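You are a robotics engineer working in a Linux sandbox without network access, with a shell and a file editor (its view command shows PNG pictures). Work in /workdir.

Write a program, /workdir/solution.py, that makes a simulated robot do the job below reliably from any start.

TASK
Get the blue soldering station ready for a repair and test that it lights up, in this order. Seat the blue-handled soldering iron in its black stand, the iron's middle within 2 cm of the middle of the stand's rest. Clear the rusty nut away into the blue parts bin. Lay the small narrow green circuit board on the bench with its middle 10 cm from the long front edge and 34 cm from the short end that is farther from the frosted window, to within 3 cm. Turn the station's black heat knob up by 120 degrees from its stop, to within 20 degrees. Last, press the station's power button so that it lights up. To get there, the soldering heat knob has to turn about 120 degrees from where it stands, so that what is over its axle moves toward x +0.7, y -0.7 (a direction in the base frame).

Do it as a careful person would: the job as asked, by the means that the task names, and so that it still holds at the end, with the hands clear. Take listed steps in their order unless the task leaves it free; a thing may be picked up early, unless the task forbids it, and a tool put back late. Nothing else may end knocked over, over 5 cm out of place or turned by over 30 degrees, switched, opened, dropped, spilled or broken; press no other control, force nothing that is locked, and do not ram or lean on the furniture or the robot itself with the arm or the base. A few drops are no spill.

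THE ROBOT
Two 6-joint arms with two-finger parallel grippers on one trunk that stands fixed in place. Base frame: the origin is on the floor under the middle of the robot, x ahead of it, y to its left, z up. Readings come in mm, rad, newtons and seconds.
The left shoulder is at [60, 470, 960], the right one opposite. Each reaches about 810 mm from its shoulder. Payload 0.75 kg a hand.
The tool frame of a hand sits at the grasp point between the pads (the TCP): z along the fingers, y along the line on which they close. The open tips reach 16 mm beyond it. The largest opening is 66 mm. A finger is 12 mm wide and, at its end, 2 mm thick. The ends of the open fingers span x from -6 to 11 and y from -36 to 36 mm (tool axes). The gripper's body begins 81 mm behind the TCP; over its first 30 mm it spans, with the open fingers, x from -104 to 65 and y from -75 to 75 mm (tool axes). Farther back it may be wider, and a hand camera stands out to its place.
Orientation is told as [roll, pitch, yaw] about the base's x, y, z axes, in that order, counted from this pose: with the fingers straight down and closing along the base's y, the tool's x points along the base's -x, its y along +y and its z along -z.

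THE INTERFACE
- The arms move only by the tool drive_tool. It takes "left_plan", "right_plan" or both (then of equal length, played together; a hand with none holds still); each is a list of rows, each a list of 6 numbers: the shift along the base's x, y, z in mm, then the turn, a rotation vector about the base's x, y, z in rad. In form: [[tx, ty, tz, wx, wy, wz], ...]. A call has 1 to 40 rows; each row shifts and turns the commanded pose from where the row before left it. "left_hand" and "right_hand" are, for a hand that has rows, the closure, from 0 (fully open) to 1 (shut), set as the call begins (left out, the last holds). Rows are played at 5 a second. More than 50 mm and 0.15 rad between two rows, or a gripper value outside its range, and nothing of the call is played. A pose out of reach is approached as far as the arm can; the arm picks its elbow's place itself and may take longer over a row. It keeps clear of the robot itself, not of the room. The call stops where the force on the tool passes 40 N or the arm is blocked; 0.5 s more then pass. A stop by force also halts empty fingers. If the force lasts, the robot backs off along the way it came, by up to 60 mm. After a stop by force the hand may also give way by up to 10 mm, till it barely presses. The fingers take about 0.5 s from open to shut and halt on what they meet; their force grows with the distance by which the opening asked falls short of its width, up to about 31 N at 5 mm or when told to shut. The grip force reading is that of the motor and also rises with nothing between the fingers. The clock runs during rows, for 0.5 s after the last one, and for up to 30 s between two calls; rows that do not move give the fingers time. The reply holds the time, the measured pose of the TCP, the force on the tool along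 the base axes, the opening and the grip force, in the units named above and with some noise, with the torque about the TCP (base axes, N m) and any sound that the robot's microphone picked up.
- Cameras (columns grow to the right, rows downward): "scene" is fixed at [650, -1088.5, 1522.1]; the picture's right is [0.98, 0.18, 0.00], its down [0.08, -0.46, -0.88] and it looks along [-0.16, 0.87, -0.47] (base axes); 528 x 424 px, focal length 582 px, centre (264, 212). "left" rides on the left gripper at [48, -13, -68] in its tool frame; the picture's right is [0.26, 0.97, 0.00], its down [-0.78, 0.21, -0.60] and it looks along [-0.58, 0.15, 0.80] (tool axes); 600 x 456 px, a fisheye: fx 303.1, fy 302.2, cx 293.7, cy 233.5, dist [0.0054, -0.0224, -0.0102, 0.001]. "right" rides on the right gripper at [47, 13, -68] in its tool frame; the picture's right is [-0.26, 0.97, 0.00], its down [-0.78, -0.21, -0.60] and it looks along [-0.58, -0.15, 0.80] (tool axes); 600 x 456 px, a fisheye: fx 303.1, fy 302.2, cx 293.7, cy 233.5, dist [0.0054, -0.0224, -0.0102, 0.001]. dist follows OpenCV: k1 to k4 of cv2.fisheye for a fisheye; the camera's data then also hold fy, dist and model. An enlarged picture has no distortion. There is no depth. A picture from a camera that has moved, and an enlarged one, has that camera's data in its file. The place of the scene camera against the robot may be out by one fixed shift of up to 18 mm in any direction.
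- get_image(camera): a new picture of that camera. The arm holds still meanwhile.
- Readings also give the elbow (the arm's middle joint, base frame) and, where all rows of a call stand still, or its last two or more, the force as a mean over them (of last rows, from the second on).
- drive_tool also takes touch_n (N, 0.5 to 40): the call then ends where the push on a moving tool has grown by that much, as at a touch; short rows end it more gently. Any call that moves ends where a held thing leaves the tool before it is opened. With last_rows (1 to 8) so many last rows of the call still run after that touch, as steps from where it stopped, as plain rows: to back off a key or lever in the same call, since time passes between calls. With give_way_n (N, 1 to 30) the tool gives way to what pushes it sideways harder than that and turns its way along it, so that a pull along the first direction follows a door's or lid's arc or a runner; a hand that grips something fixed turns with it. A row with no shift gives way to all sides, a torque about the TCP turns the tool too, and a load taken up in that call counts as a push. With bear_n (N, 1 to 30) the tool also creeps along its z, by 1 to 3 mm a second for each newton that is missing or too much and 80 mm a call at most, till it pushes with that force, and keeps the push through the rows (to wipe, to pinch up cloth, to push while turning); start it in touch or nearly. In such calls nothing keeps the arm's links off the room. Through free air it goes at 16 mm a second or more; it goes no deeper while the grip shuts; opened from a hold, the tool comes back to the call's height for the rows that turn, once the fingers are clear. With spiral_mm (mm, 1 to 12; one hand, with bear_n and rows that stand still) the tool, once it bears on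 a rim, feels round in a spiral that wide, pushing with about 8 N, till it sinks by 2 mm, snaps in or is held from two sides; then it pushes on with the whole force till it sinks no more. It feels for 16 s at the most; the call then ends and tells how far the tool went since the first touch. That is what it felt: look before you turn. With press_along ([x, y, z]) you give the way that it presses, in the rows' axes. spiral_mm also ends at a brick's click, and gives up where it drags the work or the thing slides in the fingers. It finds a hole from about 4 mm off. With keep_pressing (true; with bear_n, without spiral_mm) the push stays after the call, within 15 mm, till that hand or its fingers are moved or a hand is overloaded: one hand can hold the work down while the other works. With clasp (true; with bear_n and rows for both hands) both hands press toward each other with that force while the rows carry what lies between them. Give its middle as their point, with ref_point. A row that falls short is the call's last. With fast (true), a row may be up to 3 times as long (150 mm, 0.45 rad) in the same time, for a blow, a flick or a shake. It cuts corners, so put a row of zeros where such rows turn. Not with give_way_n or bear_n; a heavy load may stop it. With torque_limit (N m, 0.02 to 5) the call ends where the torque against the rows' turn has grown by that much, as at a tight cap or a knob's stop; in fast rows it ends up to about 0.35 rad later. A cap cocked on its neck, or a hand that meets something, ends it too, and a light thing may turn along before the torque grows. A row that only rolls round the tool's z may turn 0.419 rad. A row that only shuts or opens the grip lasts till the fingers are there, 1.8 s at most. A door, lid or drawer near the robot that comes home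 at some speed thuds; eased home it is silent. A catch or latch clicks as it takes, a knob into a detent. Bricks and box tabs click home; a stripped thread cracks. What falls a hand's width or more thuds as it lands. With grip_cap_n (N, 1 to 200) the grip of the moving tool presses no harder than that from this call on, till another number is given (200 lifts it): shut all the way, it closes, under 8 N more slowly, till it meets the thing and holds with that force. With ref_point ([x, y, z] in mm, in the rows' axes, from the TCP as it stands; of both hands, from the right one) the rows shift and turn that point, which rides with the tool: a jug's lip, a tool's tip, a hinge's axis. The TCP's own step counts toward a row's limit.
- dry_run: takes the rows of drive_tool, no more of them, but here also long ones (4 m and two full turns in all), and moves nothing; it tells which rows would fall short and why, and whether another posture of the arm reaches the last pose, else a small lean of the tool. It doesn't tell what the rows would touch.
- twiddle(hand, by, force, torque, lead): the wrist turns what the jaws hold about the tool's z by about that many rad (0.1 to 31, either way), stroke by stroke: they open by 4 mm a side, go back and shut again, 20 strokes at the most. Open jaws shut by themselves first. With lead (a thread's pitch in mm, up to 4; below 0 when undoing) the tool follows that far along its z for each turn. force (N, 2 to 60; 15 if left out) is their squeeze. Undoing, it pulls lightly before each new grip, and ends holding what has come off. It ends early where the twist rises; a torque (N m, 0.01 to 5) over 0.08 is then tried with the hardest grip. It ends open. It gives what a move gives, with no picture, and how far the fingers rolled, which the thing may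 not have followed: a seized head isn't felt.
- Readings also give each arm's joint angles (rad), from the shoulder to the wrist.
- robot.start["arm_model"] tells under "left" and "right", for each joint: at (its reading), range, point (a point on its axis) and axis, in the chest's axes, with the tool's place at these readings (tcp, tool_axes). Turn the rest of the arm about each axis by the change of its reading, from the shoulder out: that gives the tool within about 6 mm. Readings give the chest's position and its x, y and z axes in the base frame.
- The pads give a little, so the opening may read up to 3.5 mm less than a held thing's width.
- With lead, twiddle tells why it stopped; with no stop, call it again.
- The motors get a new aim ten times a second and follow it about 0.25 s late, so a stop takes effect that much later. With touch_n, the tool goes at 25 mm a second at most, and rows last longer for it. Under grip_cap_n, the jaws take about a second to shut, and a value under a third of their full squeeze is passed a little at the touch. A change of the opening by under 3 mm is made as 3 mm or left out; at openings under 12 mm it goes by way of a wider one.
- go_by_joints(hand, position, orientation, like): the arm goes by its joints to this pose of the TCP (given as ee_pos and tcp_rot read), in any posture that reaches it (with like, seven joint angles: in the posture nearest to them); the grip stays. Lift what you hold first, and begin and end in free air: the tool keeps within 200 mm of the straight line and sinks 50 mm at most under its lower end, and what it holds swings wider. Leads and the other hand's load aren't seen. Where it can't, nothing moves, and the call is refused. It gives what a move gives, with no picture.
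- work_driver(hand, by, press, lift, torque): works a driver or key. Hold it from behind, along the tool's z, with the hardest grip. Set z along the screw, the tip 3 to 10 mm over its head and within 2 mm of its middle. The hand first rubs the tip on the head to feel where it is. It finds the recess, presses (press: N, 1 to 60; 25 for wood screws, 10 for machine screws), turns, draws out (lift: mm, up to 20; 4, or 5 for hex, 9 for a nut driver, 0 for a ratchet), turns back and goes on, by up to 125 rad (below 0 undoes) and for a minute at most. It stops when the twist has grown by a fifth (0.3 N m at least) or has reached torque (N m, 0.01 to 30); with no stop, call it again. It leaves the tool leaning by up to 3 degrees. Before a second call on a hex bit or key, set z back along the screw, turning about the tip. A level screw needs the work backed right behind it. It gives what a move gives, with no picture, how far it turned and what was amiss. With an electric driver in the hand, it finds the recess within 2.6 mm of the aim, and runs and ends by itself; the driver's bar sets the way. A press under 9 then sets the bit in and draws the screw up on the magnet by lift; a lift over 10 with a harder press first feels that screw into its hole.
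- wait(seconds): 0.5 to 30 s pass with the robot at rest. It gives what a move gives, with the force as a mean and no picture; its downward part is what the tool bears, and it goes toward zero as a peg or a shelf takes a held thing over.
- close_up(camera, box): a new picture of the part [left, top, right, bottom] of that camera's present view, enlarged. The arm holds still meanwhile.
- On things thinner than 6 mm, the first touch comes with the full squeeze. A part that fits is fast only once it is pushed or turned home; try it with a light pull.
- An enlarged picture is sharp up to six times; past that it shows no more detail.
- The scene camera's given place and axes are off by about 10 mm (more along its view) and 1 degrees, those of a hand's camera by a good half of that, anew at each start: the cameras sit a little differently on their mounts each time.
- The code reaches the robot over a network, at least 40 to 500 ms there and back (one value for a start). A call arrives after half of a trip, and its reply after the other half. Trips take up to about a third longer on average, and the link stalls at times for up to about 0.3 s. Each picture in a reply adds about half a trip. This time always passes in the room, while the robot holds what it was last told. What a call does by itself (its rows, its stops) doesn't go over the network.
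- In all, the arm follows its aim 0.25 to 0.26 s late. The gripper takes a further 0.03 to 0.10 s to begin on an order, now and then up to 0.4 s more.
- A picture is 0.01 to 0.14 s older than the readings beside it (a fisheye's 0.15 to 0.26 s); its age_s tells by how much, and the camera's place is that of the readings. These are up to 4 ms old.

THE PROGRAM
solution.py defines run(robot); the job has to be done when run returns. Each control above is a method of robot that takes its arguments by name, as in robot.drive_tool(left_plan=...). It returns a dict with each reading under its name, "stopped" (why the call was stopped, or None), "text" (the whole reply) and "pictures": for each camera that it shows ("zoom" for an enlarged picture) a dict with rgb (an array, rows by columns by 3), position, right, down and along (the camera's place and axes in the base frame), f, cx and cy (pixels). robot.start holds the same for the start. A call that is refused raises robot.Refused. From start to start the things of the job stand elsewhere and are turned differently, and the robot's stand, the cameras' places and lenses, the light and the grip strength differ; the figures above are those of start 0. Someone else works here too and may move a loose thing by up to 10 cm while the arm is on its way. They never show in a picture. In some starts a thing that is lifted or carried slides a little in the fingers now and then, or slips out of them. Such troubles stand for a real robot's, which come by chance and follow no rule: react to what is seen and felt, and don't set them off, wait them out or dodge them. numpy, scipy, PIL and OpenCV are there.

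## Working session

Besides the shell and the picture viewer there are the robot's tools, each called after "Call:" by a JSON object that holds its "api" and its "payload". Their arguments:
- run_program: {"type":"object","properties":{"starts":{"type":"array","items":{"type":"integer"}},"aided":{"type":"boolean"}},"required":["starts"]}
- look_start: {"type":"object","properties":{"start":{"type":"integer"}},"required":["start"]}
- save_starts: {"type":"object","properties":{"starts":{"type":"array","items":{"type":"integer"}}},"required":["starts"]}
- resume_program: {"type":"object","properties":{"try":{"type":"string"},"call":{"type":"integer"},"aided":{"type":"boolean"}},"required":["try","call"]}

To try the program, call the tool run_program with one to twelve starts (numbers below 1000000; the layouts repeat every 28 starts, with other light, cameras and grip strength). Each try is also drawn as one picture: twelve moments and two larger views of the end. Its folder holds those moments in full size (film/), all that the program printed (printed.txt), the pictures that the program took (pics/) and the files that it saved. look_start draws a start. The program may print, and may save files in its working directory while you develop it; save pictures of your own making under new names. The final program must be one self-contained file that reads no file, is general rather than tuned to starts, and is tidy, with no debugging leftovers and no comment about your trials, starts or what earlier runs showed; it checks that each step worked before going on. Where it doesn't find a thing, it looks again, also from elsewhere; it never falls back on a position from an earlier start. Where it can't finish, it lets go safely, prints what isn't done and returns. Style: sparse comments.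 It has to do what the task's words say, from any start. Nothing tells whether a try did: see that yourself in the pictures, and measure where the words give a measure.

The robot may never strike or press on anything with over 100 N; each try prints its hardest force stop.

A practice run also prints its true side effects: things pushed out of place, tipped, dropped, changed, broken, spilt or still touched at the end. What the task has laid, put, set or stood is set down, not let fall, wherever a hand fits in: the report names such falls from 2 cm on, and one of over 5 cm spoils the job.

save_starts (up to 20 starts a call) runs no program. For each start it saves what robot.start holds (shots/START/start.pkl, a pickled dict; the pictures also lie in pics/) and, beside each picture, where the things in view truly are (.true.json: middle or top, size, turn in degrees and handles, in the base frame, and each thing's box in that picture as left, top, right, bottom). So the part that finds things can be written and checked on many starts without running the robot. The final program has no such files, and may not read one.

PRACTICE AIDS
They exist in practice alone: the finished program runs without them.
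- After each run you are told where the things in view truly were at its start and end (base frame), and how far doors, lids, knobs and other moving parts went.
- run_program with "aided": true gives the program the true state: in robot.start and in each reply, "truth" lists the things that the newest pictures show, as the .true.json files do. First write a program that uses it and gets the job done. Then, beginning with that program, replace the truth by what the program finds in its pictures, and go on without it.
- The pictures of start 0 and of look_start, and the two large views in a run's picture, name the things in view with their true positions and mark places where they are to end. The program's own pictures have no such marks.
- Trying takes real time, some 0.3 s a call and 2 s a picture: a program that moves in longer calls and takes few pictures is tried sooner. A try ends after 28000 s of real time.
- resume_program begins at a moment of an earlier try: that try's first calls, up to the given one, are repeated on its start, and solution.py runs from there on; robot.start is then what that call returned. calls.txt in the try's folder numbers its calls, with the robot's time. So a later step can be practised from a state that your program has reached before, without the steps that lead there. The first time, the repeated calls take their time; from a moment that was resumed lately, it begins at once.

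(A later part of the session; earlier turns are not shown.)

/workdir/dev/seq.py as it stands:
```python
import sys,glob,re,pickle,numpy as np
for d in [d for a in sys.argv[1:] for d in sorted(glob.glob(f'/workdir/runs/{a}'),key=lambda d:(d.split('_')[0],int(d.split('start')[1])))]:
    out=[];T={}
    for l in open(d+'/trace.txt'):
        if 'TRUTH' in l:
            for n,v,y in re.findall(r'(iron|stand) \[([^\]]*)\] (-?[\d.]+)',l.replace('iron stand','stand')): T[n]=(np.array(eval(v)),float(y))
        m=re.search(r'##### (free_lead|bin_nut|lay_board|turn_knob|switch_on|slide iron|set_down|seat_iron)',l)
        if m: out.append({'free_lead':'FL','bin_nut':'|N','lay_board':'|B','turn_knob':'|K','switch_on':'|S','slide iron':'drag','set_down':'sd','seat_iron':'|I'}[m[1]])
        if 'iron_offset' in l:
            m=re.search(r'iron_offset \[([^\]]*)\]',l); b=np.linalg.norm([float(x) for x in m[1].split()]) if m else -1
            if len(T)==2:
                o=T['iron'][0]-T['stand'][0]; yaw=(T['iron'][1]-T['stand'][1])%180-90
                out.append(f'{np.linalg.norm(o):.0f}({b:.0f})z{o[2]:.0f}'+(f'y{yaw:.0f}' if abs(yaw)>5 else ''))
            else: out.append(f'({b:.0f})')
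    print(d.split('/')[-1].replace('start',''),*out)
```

Call:
{"api": "run_program", "payload": {"starts": [0,1,2,3,7,8,10,11,12,14,15,17], "aided": true}}

```text
start 0: the program ran to its end; ended at 541 s after 237 calls; force stops 0; side effects: none; picture: runs/022_start0/film.png
truly, at the start (base frame, mm): soldering iron middle [568.0, -285.0, 911.0], turned -44.0 degrees; iron stand top [514.0, -97.0, 931.0], turned -107.0 degrees; rusty nut middle [449.0, -9.0, 906.0], turned 21.0 degrees; salvage bin middle [628.0, 146.0, 962.0], turned 123.0 degrees; green circuit board middle [405.0, -1.0, 903.0], turned 45.0 degrees; soldering heat knob middle [706.0, -109.0, 926.0], turned to 0.0 degrees (shut 0.0, open 240.0); soldering station power button middle [668.0, -62.0, 926.0], slid to -0.0 (shut 0.0, open 2.0); soldering iron lead middle [527.0, -86.0, 910.0]; soldering iron stand middle [542.0, -105.0, 924.0], turned -107.0 degrees
truly, at the end (base frame, mm): soldering iron middle [528.0, -99.0, 936.0], turned -16.0 degrees; iron stand top [520.0, -98.0, 931.0], turned -107.0 degrees; rusty nut middle [659.0, 101.0, 910.0], turned -85.0 degrees; salvage bin middle [628.0, 146.0, 963.0], turned 123.0 degrees; green circuit board middle [610.0, -258.0, 903.0], turned 45.0 degrees; soldering heat knob middle [705.0, -108.0, 926.0], turned to 117.0 degrees (shut 0.0, open 240.0); soldering station power button middle [667.0, -62.0, 926.0], slid to -0.0 (shut 0.0, open 2.0); soldering iron stand middle [549.0, -106.0, 924.0], turned -107.0 degrees
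truly, parts that move: soldering heat knob turns from 0 (shut) to 240 (open) degrees: 0 at the start, 0 to 117 on the way, 117 at the end; soldering station power button slides from 0 (shut) to 2 (open) mm: -0 at the start, -0 to 1.5 on the way, -0 at the end; left test bench drawer slides from 0 (shut) to 415 (open) mm: 0 at the start, 0 to 0 on the way, 0 at the end

start 1: the program ran to its end; ended at 577 s after 252 calls; force stops 0; side effects: none; picture: runs/022_start1/film.png
truly, at the start (base frame, mm): soldering iron middle [604.0, -278.0, 911.0], turned -45.0 degrees; iron stand top [404.0, -146.0, 931.0], turned -8.0 degrees; rusty nut middle [407.0, 53.0, 906.0], turned -155.0 degrees; salvage bin middle [589.0, 167.0, 962.0], turned 128.0 degrees; green circuit board middle [321.0, -13.0, 903.0], turned 45.0 degrees; soldering heat knob middle [671.0, -73.0, 926.0], turned to 0.0 degrees (shut 0.0, open 240.0); soldering station power button middle [632.0, -27.0, 926.0], slid to -0.0 (shut 0.0, open 2.0); soldering iron stand middle [408.0, -117.0, 924.0], turned -8.0 degrees; soldering iron lead middle [529.0, -125.0, 907.0]
truly, at the end (base frame, mm): soldering iron middle [401.0, -160.0, 936.0], turned -98.0 degrees; iron stand top [402.0, -147.0, 931.0], turned -8.0 degrees; rusty nut middle [620.0, 132.0, 910.0], turned -44.0 degrees; salvage bin middle [589.0, 167.0, 963.0], turned 128.0 degrees; green circuit board middle [570.0, -224.0, 903.0], turned 14.0 degrees; soldering heat knob middle [670.0, -73.0, 926.0], turned to 118.7 degrees (shut 0.0, open 240.0); soldering station power button middle [632.0, -27.0, 926.0], slid to -0.0 (shut 0.0, open 2.0); soldering iron stand middle [407.0, -117.0, 924.0], turned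 -8.0 degrees
truly, parts that move: soldering heat knob turns from 0 (shut) to 240 (open) degrees: 0 at the start, 0 to 118.7 on the way, 118.7 at the end; soldering station power button slides from 0 (shut) to 2 (open) mm: -0 at the start, -0 to 0.5 on the way, -0 at the end; left test bench drawer slides from 0 (shut) to 415 (open) mm: 0 at the start, 0 to 0 on the way, 0 at the end

start 2: the program ran to its end; ended at 763 s after 323 calls; force stops 4, the hardest at 40 N; side effects: none; picture: runs/022_start2/film.png
truly, at the start (base frame, mm): soldering iron middle [695.0, -147.0, 911.0], turned -45.0 degrees; iron stand top [418.0, -145.0, 931.0], turned -44.0 degrees; rusty nut middle [491.0, -4.0, 906.0], turned -72.0 degrees; salvage bin middle [598.0, 112.0, 962.0], turned -43.0 degrees; green circuit board middle [363.0, -110.0, 903.0], turned 45.0 degrees; soldering heat knob middle [706.0, -108.0, 926.0], turned to 0.0 degrees (shut 0.0, open 240.0); soldering station power button middle [668.0, -62.0, 926.0], slid to -0.0 (shut 0.0, open 2.0); soldering iron stand middle [439.0, -124.0, 924.0], turned -44.0 degrees
truly, at the end (base frame, mm): soldering iron middle [410.0, -155.0, 938.0], turned -132.0 degrees; iron stand top [418.0, -145.0, 931.0], turned -44.0 degrees; rusty nut middle [645.0, 81.0, 910.0], turned 71.0 degrees; salvage bin middle [598.0, 112.0, 963.0], turned -43.0 degrees; green circuit board middle [608.0, -256.0, 903.0], turned 44.0 degrees; soldering heat knob middle [706.0, -108.0, 926.0], turned to 115.3 degrees (shut 0.0, open 240.0); soldering station power button middle [668.0, -62.0, 926.0], slid to -0.0 (shut 0.0, open 2.0); soldering iron stand middle [439.0, -124.0, 924.0], turned -44.0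 degrees; soldering iron lead middle [513.0, -83.0, 930.0]
truly, parts that move: soldering heat knob turns from 0 (shut) to 240 (open) degrees: 0 at the start, 0 to 115.3 on the way, 115.3 at the end; soldering station power button slides from 0 (shut) to 2 (open) mm: -0 at the start, -0 to 1.5 on the way, -0 at the end; left test bench drawer slides from 0 (shut) to 415 (open) mm: 0 at the start, 0 to 0 on the way, 0 at the end

start 3: the program ran to its end; ended at 669 s after 283 calls; force stops 0; side effects: none; picture: runs/022_start3/film.png
truly, at the start (base frame, mm): soldering iron middle [500.0, -376.0, 911.0], turned -45.0 degrees; iron stand top [354.0, -223.0, 931.0], turned 27.0 degrees; rusty nut middle [322.0, -33.0, 906.0], turned -150.0 degrees; salvage bin middle [535.0, 105.0, 962.0], turned -41.0 degrees; green circuit board middle [252.0, -132.0, 903.0], turned 45.0 degrees; soldering heat knob middle [600.0, -144.0, 926.0], turned to 0.0 degrees (shut 0.0, open 240.0); soldering station power button middle [562.0, -98.0, 926.0], slid to -0.0 (shut 0.0, open 2.0); soldering iron stand middle [340.0, -196.0, 924.0], turned 27.0 degrees; soldering iron lead middle [412.0, -102.0, 904.0]
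truly, at the end (base frame, mm): soldering iron middle [366.0, -230.0, 940.0], turned -57.0 degrees; iron stand top [357.0, -221.0, 931.0], turned 27.0 degrees; rusty nut middle [571.0, 68.0, 910.0], turned -41.0 degrees; salvage bin middle [533.0, 103.0, 963.0], turned -41.0 degrees; green circuit board middle [502.0, -292.0, 903.0], turned 76.0 degrees; soldering heat knob middle [596.0, -144.0, 926.0], turned to 116.8 degrees (shut 0.0, open 240.0); soldering station power button middle [558.0, -97.0, 926.0], slid to -0.0 (shut 0.0, open 2.0); soldering iron stand middle [343.0, -195.0, 924.0], turned 27.0 degrees
truly, parts that move: soldering heat knob turns from 0 (shut) to 240 (open) degrees: 0 at the start, 0 to 116.8 on the way, 116.8 at the end; soldering station power button slides from 0 (shut) to 2 (open) mm: -0 at the start, -0 to 0.7 on the way, -0 at the end; left test bench drawer slides from 0 (shut) to 415 (open) mm: 0 at the start, 0 to 0 on the way, 0 at the end

start 7: the program ran to its end; ended at 506 s after 217 calls; force stops 0; side effects: none; picture: runs/022_start7/film.png
truly, at the start (base frame, mm): soldering iron middle [490.0, -297.0, 911.0], turned -45.0 degrees; iron stand top [321.0, -200.0, 931.0], turned 54.0 degrees; rusty nut middle [364.0, -45.0, 906.0], turned -112.0 degrees; salvage bin middle [530.0, 78.0, 962.0], turned 135.0 degrees; green circuit board middle [282.0, -46.0, 903.0], turned 45.0 degrees; soldering heat knob middle [600.0, -144.0, 926.0], turned to 0.0 degrees (shut 0.0, open 240.0); soldering station power button middle [562.0, -98.0, 926.0], slid to -0.0 (shut 0.0, open 2.0); soldering iron stand middle [297.0, -182.0, 924.0], turned 54.0 degrees; soldering iron lead middle [455.0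, -174.0, 909.0]
truly, at the end (base frame, mm): soldering iron middle [331.0, -208.0, 936.0], turned -37.0 degrees; iron stand top [321.0, -200.0, 931.0], turned 54.0 degrees; rusty nut middle [566.0, 46.0, 910.0], turned 46.0 degrees; salvage bin middle [530.0, 78.0, 963.0], turned 135.0 degrees; green circuit board middle [502.0, -292.0, 903.0], turned 75.0 degrees; soldering heat knob middle [598.0, -143.0, 926.0], turned to 117.3 degrees (shut 0.0, open 240.0); soldering station power button middle [560.0, -96.0, 926.0], slid to -0.0 (shut 0.0, open 2.0); soldering iron stand middle [297.0, -183.0, 924.0], turned 54.0 degrees; soldering iron lead middle [364.0, -115.0, 928.0]
truly, parts that move: soldering heat knob turns from 0 (shut) to 240 (open) degrees: 0 at the start, 0 to 117.3 on the way, 117.3 at the end; soldering station power button slides from 0 (shut) to 2 (open) mm: -0 at the start, -0 to 1.5 on the way, -0 at the end; left test bench drawer slides from 0 (shut) to 415 (open) mm: 0 at the start, 0 to 0 on the way, 0 at the end

start 8: the program ran to its end; ended at 667 s after 272 calls; force stops 7, the hardest at 40 N; side effects: none; picture: runs/022_start8/film.png
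truly, at the start (base frame, mm): soldering iron middle [597.0, -289.0, 911.0], turned -45.0 degrees; iron stand top [469.0, -54.0, 931.0], turned 153.0 degrees; rusty nut middle [470.0, 132.0, 906.0], turned -177.0 degrees; salvage bin middle [616.0, 204.0, 962.0], turned 134.0 degrees; green circuit board middle [402.0, 36.0, 903.0], turned 45.0 degrees; test bench top top [1054.0, -318.0, 900.0], turned -45.0 degrees; soldering heat knob middle [706.0, -38.0, 926.0], turned to 0.0 degrees (shut 0.0, open 240.0); soldering station power button middle [668.0, 9.0, 926.0], slid to -0.0 (shut 0.0, open 2.0)
truly, at the end (base frame, mm): soldering iron middle [464.0, -65.0, 936.0], turned -116.0 degrees; iron stand top [467.0, -58.0, 931.0], turned 153.0 degrees; rusty nut middle [658.0, 167.0, 910.0], turned -71.0 degrees; salvage bin middle [616.0, 204.0, 963.0], turned 134.0 degrees; green circuit board middle [603.0, -197.0, 903.0], turned 44.0 degrees; soldering heat knob middle [705.0, -39.0, 926.0], turned to 110.3 degrees (shut 0.0, open 240.0); soldering station power button middle [667.0, 8.0, 926.0], slid to -0.0 (shut 0.0, open 2.0); soldering iron stand middle [454.0, -85.0, 924.0], turned 153.0 degrees
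truly, parts that move: soldering heat knob turns from 0 (shut) to 240 (open) degrees: 0 at the start, 0 to 110.3 on the way, 110.3 at the end; soldering station power button slides from 0 (shut) to 2 (open) mm: -0 at the start, -0 to 0.6 on the way, -0 at the end; left test bench drawer slides from 0 (shut) to 415 (open) mm: 0 at the start, 0 to 0 on the way, 0 at the end

start 10: the program ran to its end; ended at 489 s after 209 calls; force stops 0; side effects: none; picture: runs/022_start10/film.png
truly, at the start (base frame, mm): soldering iron middle [622.0, -118.0, 912.0], turned -45.0 degrees; iron stand top [449.0, -104.0, 931.0], turned 122.0 degrees; rusty nut middle [377.0, -2.0, 906.0], turned 33.0 degrees; salvage bin middle [550.0, 146.0, 962.0], turned -51.0 degrees; green circuit board middle [335.0, 7.0, 903.0], turned 45.0 degrees; soldering heat knob middle [635.0, -108.0, 926.0], turned to -0.0 degrees (shut 0.0, open 240.0); soldering station power button middle [597.0, -62.0, 926.0], slid to -0.0 (shut 0.0, open 2.0)
truly, at the end (base frame, mm): soldering iron middle [441.0, -110.0, 936.0], turned -149.0 degrees; iron stand top [447.0, -106.0, 931.0], turned 121.0 degrees; rusty nut middle [593.0, 121.0, 910.0], turned 29.0 degrees; salvage bin middle [550.0, 146.0, 963.0], turned -51.0 degrees; green circuit board middle [536.0, -260.0, 903.0], turned 44.0 degrees; soldering heat knob middle [635.0, -108.0, 926.0], turned to 114.3 degrees (shut 0.0, open 240.0); soldering station power button middle [597.0, -62.0, 926.0], slid to -0.0 (shut 0.0, open 2.0); soldering iron stand middle [422.0, -121.0, 924.0], turned 121.0 degrees
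truly, parts that move: soldering heat knob turns from 0 (shut) to 240 (open) degrees: -0 at the start, -0 to 114.3 on the way, 114.3 at the end; soldering station power button slides from 0 (shut) to 2 (open) mm: -0 at the start, -0 to 1.5 on the way, -0 at the end; left test bench drawer slides from 0 (shut) to 415 (open) mm: 0 at the start, 0 to 0 on the way, 0 at the end

start 11: the program ran to its end; ended at 494 s after 212 calls; force stops 0; side effects: none; picture: runs/022_start11/film.png
truly, at the start (base frame, mm): soldering iron middle [589.0, -178.0, 911.0], turned -45.0 degrees; iron stand top [507.0, -32.0, 931.0], turned 132.0 degrees; rusty nut middle [392.0, 37.0, 906.0], turned -133.0 degrees; salvage bin middle [592.0, 175.0, 962.0], turned 136.0 degrees; green circuit board middle [346.0, -73.0, 903.0], turned 45.0 degrees; soldering heat knob middle [671.0, -73.0, 926.0], turned to 0.0 degrees (shut 0.0, open 240.0); soldering station power button middle [632.0, -27.0, 926.0], slid to -0.0 (shut 0.0, open 2.0)
truly, at the end (base frame, mm): soldering iron middle [499.0, -48.0, 938.0], turned -139.0 degrees; iron stand top [505.0, -43.0, 931.0], turned 128.0 degrees; rusty nut middle [626.0, 138.0, 910.0], turned -47.0 degrees; salvage bin middle [591.0, 174.0, 963.0], turned 136.0 degrees; green circuit board middle [572.0, -223.0, 903.0], turned 45.0 degrees; soldering heat knob middle [670.0, -73.0, 926.0], turned to 110.2 degrees (shut 0.0, open 240.0); soldering station power button middle [632.0, -27.0, 926.0], slid to -0.0 (shut 0.0, open 2.0)
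truly, parts that move: soldering heat knob turns from 0 (shut) to 240 (open) degrees: 0 at the start, 0 to 110.2 on the way, 110.2 at the end; soldering station power button slides from 0 (shut) to 2 (open) mm: -0 at the start, -0 to 0.8 on the way, -0 at the end; left test bench drawer slides from 0 (shut) to 415 (open) mm: 0 at the start, 0 to 0 on the way, 0 at the end

start 12: the program ran to its end; ended at 566 s after 246 calls; force stops 3, the hardest at 40 N; side effects: none; picture: runs/022_start12/film.png
truly, at the start (base frame, mm): soldering iron middle [626.0, -374.0, 911.0], turned -44.0 degrees; iron stand top [529.0, -154.0, 931.0], turned -39.0 degrees; rusty nut middle [422.0, -21.0, 906.0], turned 1.0 degrees; salvage bin middle [607.0, 135.0, 962.0], turned 142.0 degrees; green circuit board middle [361.0, -60.0, 903.0], turned 45.0 degrees; soldering heat knob middle [706.0, -108.0, 926.0], turned to 0.0 degrees (shut 0.0, open 240.0); soldering station power button middle [668.0, -62.0, 926.0], slid to -0.0 (shut 0.0, open 2.0)
truly, at the end (base frame, mm): soldering iron middle [533.0, -149.0, 945.0], turned -122.0 degrees; iron stand top [528.0, -153.0, 931.0], turned -36.0 degrees; rusty nut middle [640.0, 113.0, 910.0], turned -41.0 degrees; salvage bin middle [607.0, 134.0, 963.0], turned 142.0 degrees; green circuit board middle [606.0, -259.0, 903.0], turned 30.0 degrees; soldering heat knob middle [705.0, -108.0, 926.0], turned to 112.5 degrees (shut 0.0, open 240.0); soldering station power button middle [667.0, -62.0, 926.0], slid to -0.0 (shut 0.0, open 2.0); soldering iron stand middle [546.0, -129.0, 924.0], turned -36.0 degrees
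truly, parts that move: soldering heat knob turns from 0 (shut) to 240 (open) degrees: 0 at the start, 0 to 112.5 on the way, 112.5 at the end; soldering station power button slides from 0 (shut) to 2 (open) mm: -0 at the start, -0 to 0.6 on the way, -0 at the end; left test bench drawer slides from 0 (shut) to 415 (open) mm: 0 at the start, 0 to 0 on the way, 0 at the end

start 14: the program ran to its end; ended at 465 s after 201 calls; force stops 0; side effects: none; picture: runs/022_start14/film.png
truly, at the start (base frame, mm): soldering iron middle [563.0, -388.0, 911.0], turned -45.0 degrees; iron stand top [416.0, -136.0, 931.0], turned -60.0 degrees; rusty nut middle [395.0, -45.0, 906.0], turned 89.0 degrees; salvage bin middle [539.0, 126.0, 962.0], turned -37.0 degrees; green circuit board middle [327.0, -14.0, 903.0], turned 45.0 degrees; soldering heat knob middle [635.0, -109.0, 926.0], turned to 0.0 degrees (shut 0.0, open 240.0); soldering station power button middle [597.0, -62.0, 926.0], slid to -0.0 (shut 0.0, open 2.0); soldering iron stand middle [442.0, -121.0, 924.0], turned -60.0 degrees; soldering iron lead middle [470.0, -164.0, 904.0]
truly, at the end (base frame, mm): soldering iron middle [407.0, -141.0, 936.0], turned -151.0 degrees; iron stand top [416.0, -136.0, 931.0], turned -60.0 degrees; rusty nut middle [577.0, 95.0, 910.0], turned -41.0 degrees; salvage bin middle [539.0, 126.0, 963.0], turned -37.0 degrees; green circuit board middle [535.0, -260.0, 903.0], turned 45.0 degrees; soldering heat knob middle [636.0, -109.0, 926.0], turned to 113.8 degrees (shut 0.0, open 240.0); soldering station power button middle [597.0, -63.0, 926.0], slid to -0.0 (shut 0.0, open 2.0); soldering iron stand middle [442.0, -121.0, 924.0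], turned -60.0 degrees; soldering iron lead middle [482.0, -82.0, 923.0]
truly, parts that move: soldering heat knob turns from 0 (shut) to 240 (open) degrees: 0 at the start, 0 to 113.8 on the way, 113.8 at the end; soldering station power button slides from 0 (shut) to 2 (open) mm: -0 at the start, -0 to 1.5 on the way, -0 at the end; left test bench drawer slides from 0 (shut) to 415 (open) mm: 0 at the start, 0 to 0 on the way, 0 at the end

start 15: the program ran to its end; ended at 546 s after 213 calls; force stops 0; side effects: none; picture: runs/022_start15/film.png
truly, at the start (base frame, mm): soldering iron middle [507.0, -387.0, 911.0], turned -45.0 degrees; iron stand top [401.0, -183.0, 931.0], turned -132.0 degrees; rusty nut middle [409.0, -100.0, 906.0], turned 125.0 degrees; salvage bin middle [566.0, 42.0, 962.0], turned 135.0 degrees; green circuit board middle [359.0, -98.0, 903.0], turned 45.0 degrees; soldering heat knob middle [635.0, -179.0, 926.0], turned to 0.0 degrees (shut 0.0, open 240.0); soldering station power button middle [597.0, -133.0, 926.0], slid to -0.0 (shut 0.0, open 2.0); soldering iron stand middle [424.0, -203.0, 924.0], turned -132.0 degrees; soldering iron lead middle [427.0, -207.0, 907.0]
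truly, at the end (base frame, mm): soldering iron middle [411.0, -189.0, 936.0], turned -41.0 degrees; iron stand top [404.0, -184.0, 931.0], turned -133.0 degrees; rusty nut middle [603.0, 11.0, 910.0], turned 124.0 degrees; salvage bin middle [566.0, 42.0, 963.0], turned 135.0 degrees; green circuit board middle [537.0, -329.0, 903.0], turned 46.0 degrees; soldering heat knob middle [637.0, -180.0, 926.0], turned to 113.8 degrees (shut 0.0, open 240.0); soldering station power button middle [598.0, -134.0, 926.0], slid to -0.0 (shut 0.0, open 2.0); soldering iron stand middle [426.0, -205.0, 924.0], turned -133.0 degrees; soldering iron lead middle [408.0, -164.0, 921.0]
truly, parts that move: soldering heat knob turns from 0 (shut) to 240 (open) degrees: 0 at the start, 0 to 113.8 on the way, 113.8 at the end; soldering station power button slides from 0 (shut) to 2 (open) mm: -0 at the start, -0 to 0.7 on the way, -0 at the end; left test bench drawer slides from 0 (shut) to 415 (open) mm: 0 at the start, 0 to 0 on the way, 0 at the end

start 17: the program ran to its end; ended at 736 s after 328 calls; force stops 0; side effects: none; picture: runs/022_start17/film.png
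truly, at the start (base frame, mm): soldering iron middle [482.0, -383.0, 911.0], turned -44.0 degrees; iron stand top [490.0, -150.0, 931.0], turned 102.0 degrees; rusty nut middle [407.0, -13.0, 906.0], turned -51.0 degrees; salvage bin middle [566.0, 42.0, 962.0], turned 135.0 degrees; green circuit board middle [338.0, -132.0, 903.0], turned 45.0 degrees; soldering heat knob middle [635.0, -179.0, 926.0], turned to 0.0 degrees (shut 0.0, open 240.0); soldering station power button middle [597.0, -133.0, 926.0], slid to -0.0 (shut 0.0, open 2.0); soldering iron lead middle [407.0, -139.0, 904.0]; soldering iron stand middle [460.0, -156.0, 924.0], turned 102.0 degrees
truly, at the end (base frame, mm): soldering iron middle [489.0, -177.0, 938.0], turned -4.0 degrees; iron stand top [476.0, -177.0, 931.0], turned 82.0 degrees; rusty nut middle [606.0, 5.0, 914.0], turned 33.0 degrees; salvage bin middle [566.0, 43.0, 963.0], turned 135.0 degrees; green circuit board middle [537.0, -327.0, 903.0], turned 45.0 degrees; soldering heat knob middle [634.0, -178.0, 926.0], turned to 116.2 degrees (shut 0.0, open 240.0); soldering station power button middle [596.0, -131.0, 926.0], slid to -0.0 (shut 0.0, open 2.0); soldering iron stand middle [446.0, -173.0, 924.0], turned 82.0 degrees; soldering iron lead middle [395.0, -84.0, 908.0]
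truly, parts that move: soldering heat knob turns from 0 (shut) to 240 (open) degrees: 0 at the start, 0 to 116.2 on the way, 116.2 at the end; soldering station power button slides from 0 (shut) to 2 (open) mm: -0 at the start, -0 to 1.5 on the way, -0 at the end; left test bench drawer slides from 0 (shut) to 415 (open) mm: 0 at the start, 0 to 0 on the way, 0 at the end
```

```bash
cd /workdir; ls runs/022_start0 runs/022_start0/film; cat runs/022_start*/printed.txt; python3 dev/seq.py '022*'; du -sh runs; df -h . | tail -1; grep -h "snared\|## stow\|## move_aside\|_way cost [2-9][0-9]\|pointer" runs/022_start*/trace.txt | wc -l
```

```text
runs/022_start0:
calls.txt
film
film.png
log.pkl
pics
printed.txt
solution.py
trace.txt

runs/022_start0/film:
00_0s.png
01_31s.png
02_57s.png
03_91s.png
04_123s.png
05_158s.png
06_189s.png
07_237s.png
08_300s.png
09_378s.png
10_445s.png
11_541s.png
022_0 sd 197(194)z-20y-27 |I 9(8)z5 |N 9(9)z5 |B 9(8)z5 |K 9(10)z5 |S 9(8)z5
022_1 sd 240(239)z-20y53 sd 240(238)z-20y53 |I 14(13)z5 |N 14(13)z5 |B 14(12)z5 |K 14(13)z5 |S 14(13)z5
022_2 sd 278(278)z-20y89 sd 278(278)z-20y89 |I 244(244)z-20y87 207(207)z-20y84 15(14)z7 |N 15(14)z7 |B 15(14)z7 |K 15(14)z7 |S 15(14)z7
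022_3 sd 212(210)z-20y18 |I 18(17)z17y11 FL 16(14)z9y6 |N 16(14)z9y6 16(14)z9y6 |B 16(14)z9y6 |K 16(19)z9y6 |S 16(13)z9y6
022_7 sd 196(193)z-20y-9 |I 14(12)z5 |N 14(12)z5 |B 14(13)z5 |K 14(13)z5 |S 14(12)z5
022_8 sd 268(265)z-20y72 |I sd 286(283)z-20y79 9(10)z5 |N 9(10)z5 |B 9(10)z5 |K 9(10)z5 |S 9(10)z5
022_10 |I 185(182)z-20y-80 9(10)z5 |N 9(9)z5 |B 9(10)z5 |K 9(9)z5 |S 9(10)z5
022_11 161(161)z-20y-83 |I 10(9)z7 |N 10(10)z7 |B 10(10)z7 |K 10(10)z7 |S 10(10)z7
022_12 |I 23(18)z20y-19 FL 15(15)z14 |N 15(13)z14 |B 15(13)z14 |K 15(13)z14 |S 15(14)z14
022_14 |I 11(10)z5 |N 11(10)z5 |B 11(10)z5 |K 11(11)z5 |S 11(11)z5
022_15 sd 231(230)z-20 |I 10(10)z5 |N 10(11)z5 |B 10(10)z5 |K 10(10)z5 |S 10(10)z5
022_17 205(204)z-20y-36 |I 15(13)z7 15(13)z7 15(13)z7 |N 15(13)z7 15(13)z7 15(13)z7 |B 15(14)z7 |K 15(13)z7 |S 15(13)z7
2.3G	runs
/dev/vda        252G  5.5G   76G   7% /
126
```

Call:
{"api": "run_program", "payload": {"starts": [5,19,20,21,22,25,26,27,9,18,16,24], "aided": true}}

```text
start 5: the program ran to its end; ended at 679 s after 254 calls; force stops 0; side effects: none; picture: runs/023_start5/film.png
truly, at the start (base frame, mm): soldering iron middle [533.0, -244.0, 911.0], turned -45.0 degrees; iron stand top [394.0, -109.0, 931.0], turned -55.0 degrees; rusty nut middle [449.0, 28.0, 906.0], turned -42.0 degrees; salvage bin middle [566.0, 113.0, 962.0], turned 135.0 degrees; green circuit board middle [317.0, -91.0, 903.0], turned 45.0 degrees; soldering heat knob middle [635.0, -108.0, 926.0], turned to 0.0 degrees (shut 0.0, open 240.0); soldering station power button middle [597.0, -62.0, 926.0], slid to -0.0 (shut 0.0, open 2.0)
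truly, at the end (base frame, mm): soldering iron middle [386.0, -119.0, 938.0], turned -140.0 degrees; iron stand top [394.0, -109.0, 931.0], turned -55.0 degrees; rusty nut middle [389.0, -13.0, 908.0], turned -16.0 degrees; salvage bin middle [569.0, 142.0, 963.0], turned 132.0 degrees; green circuit board middle [317.0, -91.0, 903.0], turned 45.0 degrees; soldering heat knob middle [623.0, -105.0, 926.0], turned to 0.0 degrees (shut 0.0, open 240.0); soldering station power button middle [584.0, -59.0, 926.0], slid to -0.0 (shut 0.0, open 2.0); soldering iron stand middle [419.0, -92.0, 924.0], turned -55.0 degrees
truly, parts that move: soldering heat knob turns from 0 (shut) to 240 (open) degrees: 0 at the start, 0 to 0 on the way, 0 at the end; soldering station power button slides from 0 (shut) to 2 (open) mm: -0 at the start, -0 to -0 on the way, -0 at the end; left test bench drawer slides from 0 (shut) to 415 (open) mm: 0 at the start, 0 to 0 on the way, 0 at the end
Stopped: the nut does not get into the bin. Not done: nut in the bin, circuit board in its place, heat knob turned up, station switched on.

start 19: the program ran to its end; ended at 615 s after 255 calls; force stops 0; side effects: none; picture: runs/023_start19/film.png
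truly, at the start (base frame, mm): soldering iron middle [576.0, -301.0, 911.0], turned -44.0 degrees; iron stand top [487.0, -20.0, 931.0], turned -106.0 degrees; rusty nut middle [388.0, 44.0, 906.0], turned 20.0 degrees; salvage bin middle [600.0, 188.0, 962.0], turned 135.0 degrees; green circuit board middle [329.0, -47.0, 903.0], turned 45.0 degrees; test bench top top [1018.0, -354.0, 900.0], turned -45.0 degrees; soldering heat knob middle [671.0, -73.0, 926.0], turned to 0.0 degrees (shut 0.0, open 240.0); soldering station power button middle [632.0, -27.0, 926.0], slid to -0.0 (shut 0.0, open 2.0); soldering iron lead middle [465.0, -92.0, 906.0]; soldering iron stand middle [516.0, -28.0, 924.0], turned -106.0 degrees
truly, at the end (base frame, mm): soldering iron middle [492.0, -13.0, 942.0], turned -4.0 degrees; iron stand top [495.0, -19.0, 931.0], turned -104.0 degrees; rusty nut middle [641.0, 155.0, 910.0], turned -152.0 degrees; salvage bin middle [600.0, 188.0, 963.0], turned 135.0 degrees; green circuit board middle [573.0, -224.0, 903.0], turned 45.0 degrees; soldering heat knob middle [670.0, -73.0, 926.0], turned to 117.9 degrees (shut 0.0, open 240.0); soldering station power button middle [632.0, -27.0, 926.0], slid to -0.0 (shut 0.0, open 2.0)
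truly, parts that move: soldering heat knob turns from 0 (shut) to 240 (open) degrees: 0 at the start, 0 to 117.9 on the way, 117.9 at the end; soldering station power button slides from 0 (shut) to 2 (open) mm: -0 at the start, -0 to 1.2 on the way, -0 at the end; left test bench drawer slides from 0 (shut) to 415 (open) mm: 0 at the start, 0 to 0 on the way, 0 at the end

start 20: the program ran to its end; ended at 640 s after 252 calls; force stops 0; side effects: none; picture: runs/023_start20/film.png
truly, at the start (base frame, mm): soldering iron middle [509.0, -286.0, 911.0], turned -45.0 degrees; iron stand top [452.0, -35.0, 931.0], turned 135.0 degrees; rusty nut middle [429.0, 44.0, 906.0], turned -124.0 degrees; salvage bin middle [566.0, 113.0, 962.0], turned 135.0 degrees; green circuit board middle [285.0, -60.0, 903.0], turned 45.0 degrees; soldering heat knob middle [635.0, -109.0, 926.0], turned to 0.0 degrees (shut 0.0, open 240.0); soldering station power button middle [597.0, -62.0, 926.0], slid to -0.0 (shut 0.0, open 2.0); soldering iron lead middle [473.0, -146.0, 908.0]; soldering iron stand middle [431.0, -57.0, 924.0], turned 135.0 degrees
truly, at the end (base frame, mm): soldering iron middle [452.0, -67.0, 937.0], turned -156.0 degrees; iron stand top [460.0, -66.0, 931.0], turned 117.0 degrees; rusty nut middle [601.0, 86.0, 914.0], turned 45.0 degrees; salvage bin middle [565.0, 115.0, 963.0], turned 134.0 degrees; green circuit board middle [536.0, -257.0, 903.0], turned 45.0 degrees; soldering heat knob middle [633.0, -104.0, 926.0], turned to 118.9 degrees (shut 0.0, open 240.0); soldering station power button middle [597.0, -56.0, 926.0], slid to -0.0 (shut 0.0, open 2.0); soldering iron stand middle [433.0, -80.0, 924.0],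 turned 117.0 degrees
truly, parts that move: soldering heat knob turns from 0 (shut) to 240 (open) degrees: 0 at the start, 0 to 118.9 on the way, 118.9 at the end; soldering station power button slides from 0 (shut) to 2 (open) mm: -0 at the start, -0 to 1 on the way, -0 at the end; left test bench drawer slides from 0 (shut) to 415 (open) mm: 0 at the start, 0 to 0 on the way, 0 at the end

start 21: the program ran to its end; ended at 790 s after 325 calls; force stops 0; side effects: salvage bin was pushed out of place; picture: runs/023_start21/film.png
truly, at the start (base frame, mm): soldering iron middle [693.0, -233.0, 911.0], turned -45.0 degrees; iron stand top [480.0, -96.0, 931.0], turned 112.0 degrees; rusty nut middle [379.0, -4.0, 906.0], turned 140.0 degrees; salvage bin middle [566.0, 113.0, 962.0], turned 135.0 degrees; green circuit board middle [326.0, -97.0, 903.0], turned 45.0 degrees; soldering heat knob middle [635.0, -109.0, 926.0], turned to 0.0 degrees (shut 0.0, open 240.0); soldering station power button middle [597.0, -62.0, 926.0], slid to -0.0 (shut 0.0, open 2.0); soldering iron stand middle [453.0, -108.0, 924.0], turned 112.0 degrees; soldering iron lead middle [506.0, -94.0, 911.0]
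truly, at the end (base frame, mm): soldering iron middle [491.0, -131.0, 936.0], turned 3.0 degrees; iron stand top [478.0, -132.0, 931.0], turned 93.0 degrees; rusty nut middle [548.0, 117.0, 910.0], turned -108.0 degrees; salvage bin middle [531.0, 158.0, 963.0], turned 111.0 degrees; green circuit board middle [539.0, -255.0, 903.0], turned 45.0 degrees; test bench top top [983.0, -389.0, 900.0], turned -45.0 degrees; soldering heat knob middle [633.0, -109.0, 926.0], turned to 118.1 degrees (shut 0.0, open 240.0); soldering station power button middle [595.0, -62.0, 926.0], slid to -0.0 (shut 0.0, open 2.0); soldering iron stand middle [448.0, -133.0, 924.0], turned 93.0 degrees; soldering iron lead middle [418.0, -95.0, 915.0]
truly, parts that move: soldering heat knob turns from 0 (shut) to 240 (open) degrees: 0 at the start, 0 to 118.1 on the way, 118.1 at the end; soldering station power button slides from 0 (shut) to 2 (open) mm: -0 at the start, -0 to 1.5 on the way, -0 at the end; left test bench drawer slides from 0 (shut) to 415 (open) mm: 0 at the start, 0 to 0 on the way, 0 at the end

start 22: the program ran to its end; ended at 645 s after 264 calls; force stops 0; side effects: none; picture: runs/023_start22/film.png
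truly, at the start (base frame, mm): soldering iron middle [570.0, -350.0, 911.0], turned -45.0 degrees; iron stand top [434.0, -191.0, 931.0], turned 94.0 degrees; rusty nut middle [373.0, -74.0, 906.0], turned -35.0 degrees; salvage bin middle [537.0, 54.0, 962.0], turned 143.0 degrees; green circuit board middle [287.0, -158.0, 903.0], turned 45.0 degrees; soldering heat knob middle [635.0, -179.0, 926.0], turned to 0.0 degrees (shut 0.0, open 240.0); soldering station power button middle [597.0, -133.0, 926.0], slid to -0.0 (shut 0.0, open 2.0); soldering iron stand middle [404.0, -193.0, 924.0], turned 94.0 degrees; soldering iron lead middle [487.0, -129.0, 960.0]
truly, at the end (base frame, mm): soldering iron middle [448.0, -189.0, 936.0], turned 2.0 degrees; iron stand top [436.0, -189.0, 931.0], turned 94.0 degrees; rusty nut middle [578.0, 12.0, 916.0], turned -174.0 degrees; salvage bin middle [537.0, 54.0, 963.0], turned 143.0 degrees; green circuit board middle [536.0, -328.0, 903.0], turned 44.0 degrees; soldering heat knob middle [634.0, -179.0, 926.0], turned to 118.5 degrees (shut 0.0, open 240.0); soldering station power button middle [596.0, -132.0, 926.0], slid to -0.0 (shut 0.0, open 2.0); soldering iron stand middle [406.0, -191.0, 924.0], turned 94.0 degrees; soldering iron lead middle [440.0, -102.0, 968.0]
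truly, parts that move: soldering heat knob turns from 0 (shut) to 240 (open) degrees: 0 at the start, 0 to 118.5 on the way, 118.5 at the end; soldering station power button slides from 0 (shut) to 2 (open) mm: -0 at the start, -0 to 0.7 on the way, -0 at the end; left test bench drawer slides from 0 (shut) to 415 (open) mm: 0 at the start, 0 to 0 on the way, 0 at the end

start 25: the program ran to its end; ended at 512 s after 199 calls; force stops 0; side effects: none; picture: runs/023_start25/film.png
truly, at the start (base frame, mm): soldering iron middle [526.0, -350.0, 911.0], turned -45.0 degrees; iron stand top [402.0, -152.0, 931.0], turned -51.0 degrees; rusty nut middle [421.0, 15.0, 906.0], turned -59.0 degrees; salvage bin middle [564.0, 146.0, 962.0], turned 130.0 degrees; green circuit board middle [352.0, 28.0, 903.0], turned 45.0 degrees; soldering heat knob middle [635.0, -109.0, 926.0], turned to 0.0 degrees (shut 0.0, open 240.0); soldering station power button middle [597.0, -62.0, 926.0], slid to -0.0 (shut 0.0, open 2.0); soldering iron stand middle [426.0, -133.0, 924.0], turned -51.0 degrees; soldering iron lead middle [471.0, -134.0, 903.0]
truly, at the end (base frame, mm): soldering iron middle [394.0, -160.0, 936.0], turned -139.0 degrees; iron stand top [402.0, -152.0, 931.0], turned -51.0 degrees; rusty nut middle [594.0, 111.0, 910.0], turned 79.0 degrees; salvage bin middle [564.0, 146.0, 963.0], turned 130.0 degrees; green circuit board middle [537.0, -258.0, 903.0], turned 45.0 degrees; soldering heat knob middle [636.0, -109.0, 926.0], turned to 115.7 degrees (shut 0.0, open 240.0); soldering station power button middle [598.0, -63.0, 926.0], slid to -0.0 (shut 0.0, open 2.0); soldering iron stand middle [426.0, -133.0, 924.0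], turned -51.0 degrees
truly, parts that move: soldering heat knob turns from 0 (shut) to 240 (open) degrees: 0 at the start, 0 to 115.7 on the way, 115.7 at the end; soldering station power button slides from 0 (shut) to 2 (open) mm: -0 at the start, -0 to 1.2 on the way, -0 at the end; left test bench drawer slides from 0 (shut) to 415 (open) mm: 0 at the start, 0 to 0 on the way, 0 at the end

start 26: the program ran to its end; ended at 494 s after 192 calls; force stops 0; side effects: none; picture: runs/023_start26/film.png
truly, at the start (base frame, mm): soldering iron middle [572.0, -284.0, 911.0], turned -43.0 degrees; iron stand top [449.0, -166.0, 931.0], turned -45.0 degrees; rusty nut middle [457.0, -40.0, 906.0], turned -91.0 degrees; salvage bin middle [572.0, 73.0, 962.0], turned -41.0 degrees; green circuit board middle [399.0, -101.0, 903.0], turned 45.0 degrees; soldering heat knob middle [671.0, -144.0, 926.0], turned to 0.0 degrees (shut 0.0, open 240.0); soldering station power button middle [632.0, -98.0, 926.0], slid to -0.0 (shut 0.0, open 2.0); soldering iron stand middle [470.0, -145.0, 924.0], turned -45.0 degrees; soldering iron lead middle [506.0, -77.0, 955.0]
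truly, at the end (base frame, mm): soldering iron middle [441.0, -176.0, 936.0], turned -133.0 degrees; iron stand top [449.0, -166.0, 931.0], turned -45.0 degrees; rusty nut middle [611.0, 46.0, 910.0], turned -115.0 degrees; salvage bin middle [572.0, 73.0, 963.0], turned -41.0 degrees; green circuit board middle [572.0, -294.0, 903.0], turned 45.0 degrees; soldering heat knob middle [669.0, -144.0, 926.0], turned to 115.6 degrees (shut 0.0, open 240.0); soldering station power button middle [631.0, -97.0, 926.0], slid to -0.0 (shut 0.0, open 2.0); soldering iron stand middle [470.0, -145.0, 924.0], turned -45.0 degrees
truly, parts that move: soldering heat knob turns from 0 (shut) to 240 (open) degrees: 0 at the start, 0 to 115.6 on the way, 115.6 at the end; soldering station power button slides from 0 (shut) to 2 (open) mm: -0 at the start, -0 to 1.4 on the way, -0 at the end

start 27: the program ran to its end; ended at 614 s after 252 calls; force stops 0; side effects: none; picture: runs/023_start27/film.png
truly, at the start (base frame, mm): soldering iron middle [571.0, -389.0, 911.0], turned -45.0 degrees; iron stand top [388.0, -169.0, 931.0], turned 153.0 degrees; rusty nut middle [460.0, -55.0, 906.0], turned -32.0 degrees; salvage bin middle [566.0, 42.0, 962.0], turned 135.0 degrees; green circuit board middle [310.0, -121.0, 903.0], turned 45.0 degrees; soldering heat knob middle [635.0, -179.0, 926.0], turned to 0.0 degrees (shut 0.0, open 240.0); soldering station power button middle [597.0, -133.0, 926.0], slid to -0.0 (shut 0.0, open 2.0); soldering iron stand middle [374.0, -196.0, 924.0], turned 153.0 degrees; soldering iron lead middle [492.0, -231.0, 908.0]
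truly, at the end (base frame, mm): 
truly, parts that move: soldering heat knob turns from 0 (shut) to 240 (open) degrees: 0 at the start, 0 to 0 on the way, 0 at the end; soldering station power button slides from 0 (shut) to 2 (open) mm: -0 at the start, -0 to -0 on the way, -0 at the end; left test bench drawer slides from 0 (shut) to 415 (open) mm: 0 at the start, 0 to 0 on the way, 0 at the end

start 9: the program ran to its end; ended at 734 s after 288 calls; force stops 0; side effects: none; picture: runs/023_start9/film.png
truly, at the start (base frame, mm): soldering iron middle [666.0, -244.0, 911.0], turned -45.0 degrees; iron stand top [388.0, -196.0, 931.0], turned -29.0 degrees; rusty nut middle [392.0, -62.0, 906.0], turned 122.0 degrees; salvage bin middle [566.0, 113.0, 962.0], turned 135.0 degrees; green circuit board middle [311.0, -35.0, 903.0], turned 45.0 degrees; soldering heat knob middle [635.0, -108.0, 926.0], turned to 0.0 degrees (shut 0.0, open 240.0); soldering station power button middle [597.0, -62.0, 926.0], slid to -0.0 (shut 0.0, open 2.0); soldering iron stand middle [403.0, -170.0, 924.0], turned -29.0 degrees
truly, at the end (base frame, mm): soldering iron middle [380.0, -209.0, 936.0], turned -121.0 degrees; iron stand top [387.0, -199.0, 931.0], turned -30.0 degrees; rusty nut middle [389.0, -3.0, 910.0], turned 67.0 degrees; salvage bin middle [566.0, 113.0, 962.0], turned 135.0 degrees; green circuit board middle [564.0, -375.0, 903.0], turned 45.0 degrees; test bench top top [983.0, -389.0, 900.0], turned -45.0 degrees; soldering heat knob middle [635.0, -108.0, 926.0], turned to 0.0 degrees (shut 0.0, open 240.0); soldering station power button middle [597.0, -62.0, 926.0], slid to -0.0 (shut 0.0, open 2.0); soldering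 iron stand middle [401.0, -173.0, 924.0], turned -30.0 degrees
truly, parts that move: soldering heat knob turns from 0 (shut) to 240 (open) degrees: 0 at the start, 0 to 0 on the way, 0 at the end; soldering station power button slides from 0 (shut) to 2 (open) mm: -0 at the start, -0 to -0 on the way, -0 at the end
Stopped: the nut does not get into the bin. Not done: nut in the bin, circuit board in its place, heat knob turned up, station switched on.

start 18: the program ran to its end; ended at 653 s after 246 calls; force stops 1, the hardest at 40 N; side effects: none; picture: runs/023_start18/film.png
truly, at the start (base frame, mm): soldering iron middle [642.0, -229.0, 911.0], turned -45.0 degrees; iron stand top [459.0, -15.0, 931.0], turned -42.0 degrees; rusty nut middle [434.0, 105.0, 906.0], turned -65.0 degrees; salvage bin middle [636.0, 184.0, 962.0], turned 135.0 degrees; green circuit board middle [348.0, 4.0, 903.0], turned 45.0 degrees; soldering heat knob middle [706.0, -38.0, 926.0], turned to 0.0 degrees (shut 0.0, open 240.0); soldering station power button middle [668.0, 9.0, 926.0], slid to -0.0 (shut 0.0, open 2.0)
truly, at the end (base frame, mm): soldering iron middle [454.0, -21.0, 940.0], turned -131.0 degrees; iron stand top [459.0, -15.0, 931.0], turned -42.0 degrees; rusty nut middle [673.0, 149.0, 910.0], turned 41.0 degrees; salvage bin middle [637.0, 184.0, 963.0], turned 135.0 degrees; green circuit board middle [612.0, -189.0, 903.0], turned 45.0 degrees; soldering heat knob middle [705.0, -38.0, 926.0], turned to 111.3 degrees (shut 0.0, open 240.0); soldering station power button middle [666.0, 9.0, 926.0], slid to -0.0 (shut 0.0, open 2.0)
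truly, parts that move: soldering heat knob turns from 0 (shut) to 240 (open) degrees: 0 at the start, 0 to 111.4 on the way, 111.3 at the end; soldering station power button slides from 0 (shut) to 2 (open) mm: -0 at the start, -0 to 0.7 on the way, -0 at the end; left test bench drawer slides from 0 (shut) to 415 (open) mm: 0 at the start, 0 to 0 on the way, 0 at the end

start 16: the program ran to its end; ended at 605 s after 247 calls; force stops 0; side effects: none; picture: runs/023_start16/film.png
truly, at the start (base frame, mm): soldering iron middle [530.0, -343.0, 911.0], turned -45.0 degrees; iron stand top [400.0, -141.0, 931.0], turned 139.0 degrees; rusty nut middle [457.0, -61.0, 906.0], turned 38.0 degrees; salvage bin middle [566.0, 113.0, 962.0], turned 135.0 degrees; green circuit board middle [383.0, -57.0, 903.0], turned 45.0 degrees; soldering heat knob middle [635.0, -109.0, 926.0], turned to 0.0 degrees (shut 0.0, open 240.0); soldering station power button middle [597.0, -62.0, 926.0], slid to -0.0 (shut 0.0, open 2.0); soldering iron stand middle [380.0, -164.0, 924.0], turned 139.0 degrees; soldering iron lead middle [445.0, -162.0, 904.0]
truly, at the end (base frame, mm): soldering iron middle [394.0, -151.0, 936.0], turned -129.0 degrees; iron stand top [398.0, -145.0, 931.0], turned 139.0 degrees; rusty nut middle [605.0, 80.0, 910.0], turned 148.0 degrees; salvage bin middle [566.0, 113.0, 963.0], turned 135.0 degrees; green circuit board middle [540.0, -259.0, 903.0], turned 45.0 degrees; soldering heat knob middle [635.0, -109.0, 926.0], turned to 118.1 degrees (shut 0.0, open 240.0); soldering station power button middle [597.0, -63.0, 926.0], slid to -0.0 (shut 0.0, open 2.0); soldering iron stand middle [378.0, -168.0, 924.0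], turned 139.0 degrees; soldering iron lead middle [454.0, -66.0, 925.0]
truly, parts that move: soldering heat knob turns from 0 (shut) to 240 (open) degrees: 0 at the start, 0 to 118.1 on the way, 118.1 at the end; soldering station power button slides from 0 (shut) to 2 (open) mm: -0 at the start, -0 to 0.5 on the way, -0 at the end; left test bench drawer slides from 0 (shut) to 415 (open) mm: 0 at the start, 0 to 0 on the way, 0 at the end

start 24: the program ran to its end; ended at 571 s after 236 calls; force stops 0; side effects: none; picture: runs/023_start24/film.png
truly, at the start (base frame, mm): soldering iron middle [558.0, -200.0, 911.0], turned -44.0 degrees; iron stand top [338.0, -164.0, 931.0], turned -126.0 degrees; rusty nut middle [423.0, -30.0, 906.0], turned -12.0 degrees; salvage bin middle [566.0, 113.0, 962.0], turned 135.0 degrees; green circuit board middle [285.0, -54.0, 903.0], turned 45.0 degrees; soldering heat knob middle [635.0, -108.0, 926.0], turned to 0.0 degrees (shut 0.0, open 240.0); soldering station power button middle [597.0, -62.0, 926.0], slid to -0.0 (shut 0.0, open 2.0); soldering iron stand middle [363.0, -182.0, 924.0], turned -126.0 degrees
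truly, at the end (base frame, mm): soldering iron middle [347.0, -172.0, 940.0], turned -39.0 degrees; iron stand top [343.0, -166.0, 931.0], turned -126.0 degrees; rusty nut middle [611.0, 77.0, 910.0], turned 172.0 degrees; salvage bin middle [566.0, 113.0, 963.0], turned 135.0 degrees; green circuit board middle [536.0, -257.0, 903.0], turned 89.0 degrees; soldering heat knob middle [637.0, -110.0, 926.0], turned to 125.0 degrees (shut 0.0, open 240.0); soldering station power button middle [598.0, -64.0, 926.0], slid to -0.0 (shut 0.0, open 2.0); soldering iron stand middle [367.0, -184.0, 924.0], turned -126.0 degrees
truly, parts that move: soldering heat knob turns from 0 (shut) to 240 (open) degrees: 0 at the start, 0 to 125 on the way, 125 at the end; soldering station power button slides from 0 (shut) to 2 (open) mm: -0 at the start, -0 to 0.8 on the way, -0 at the end; left test bench drawer slides from 0 (shut) to 415 (open) mm: 0 at the start, 0 to 0 on the way, 0 at the end
```

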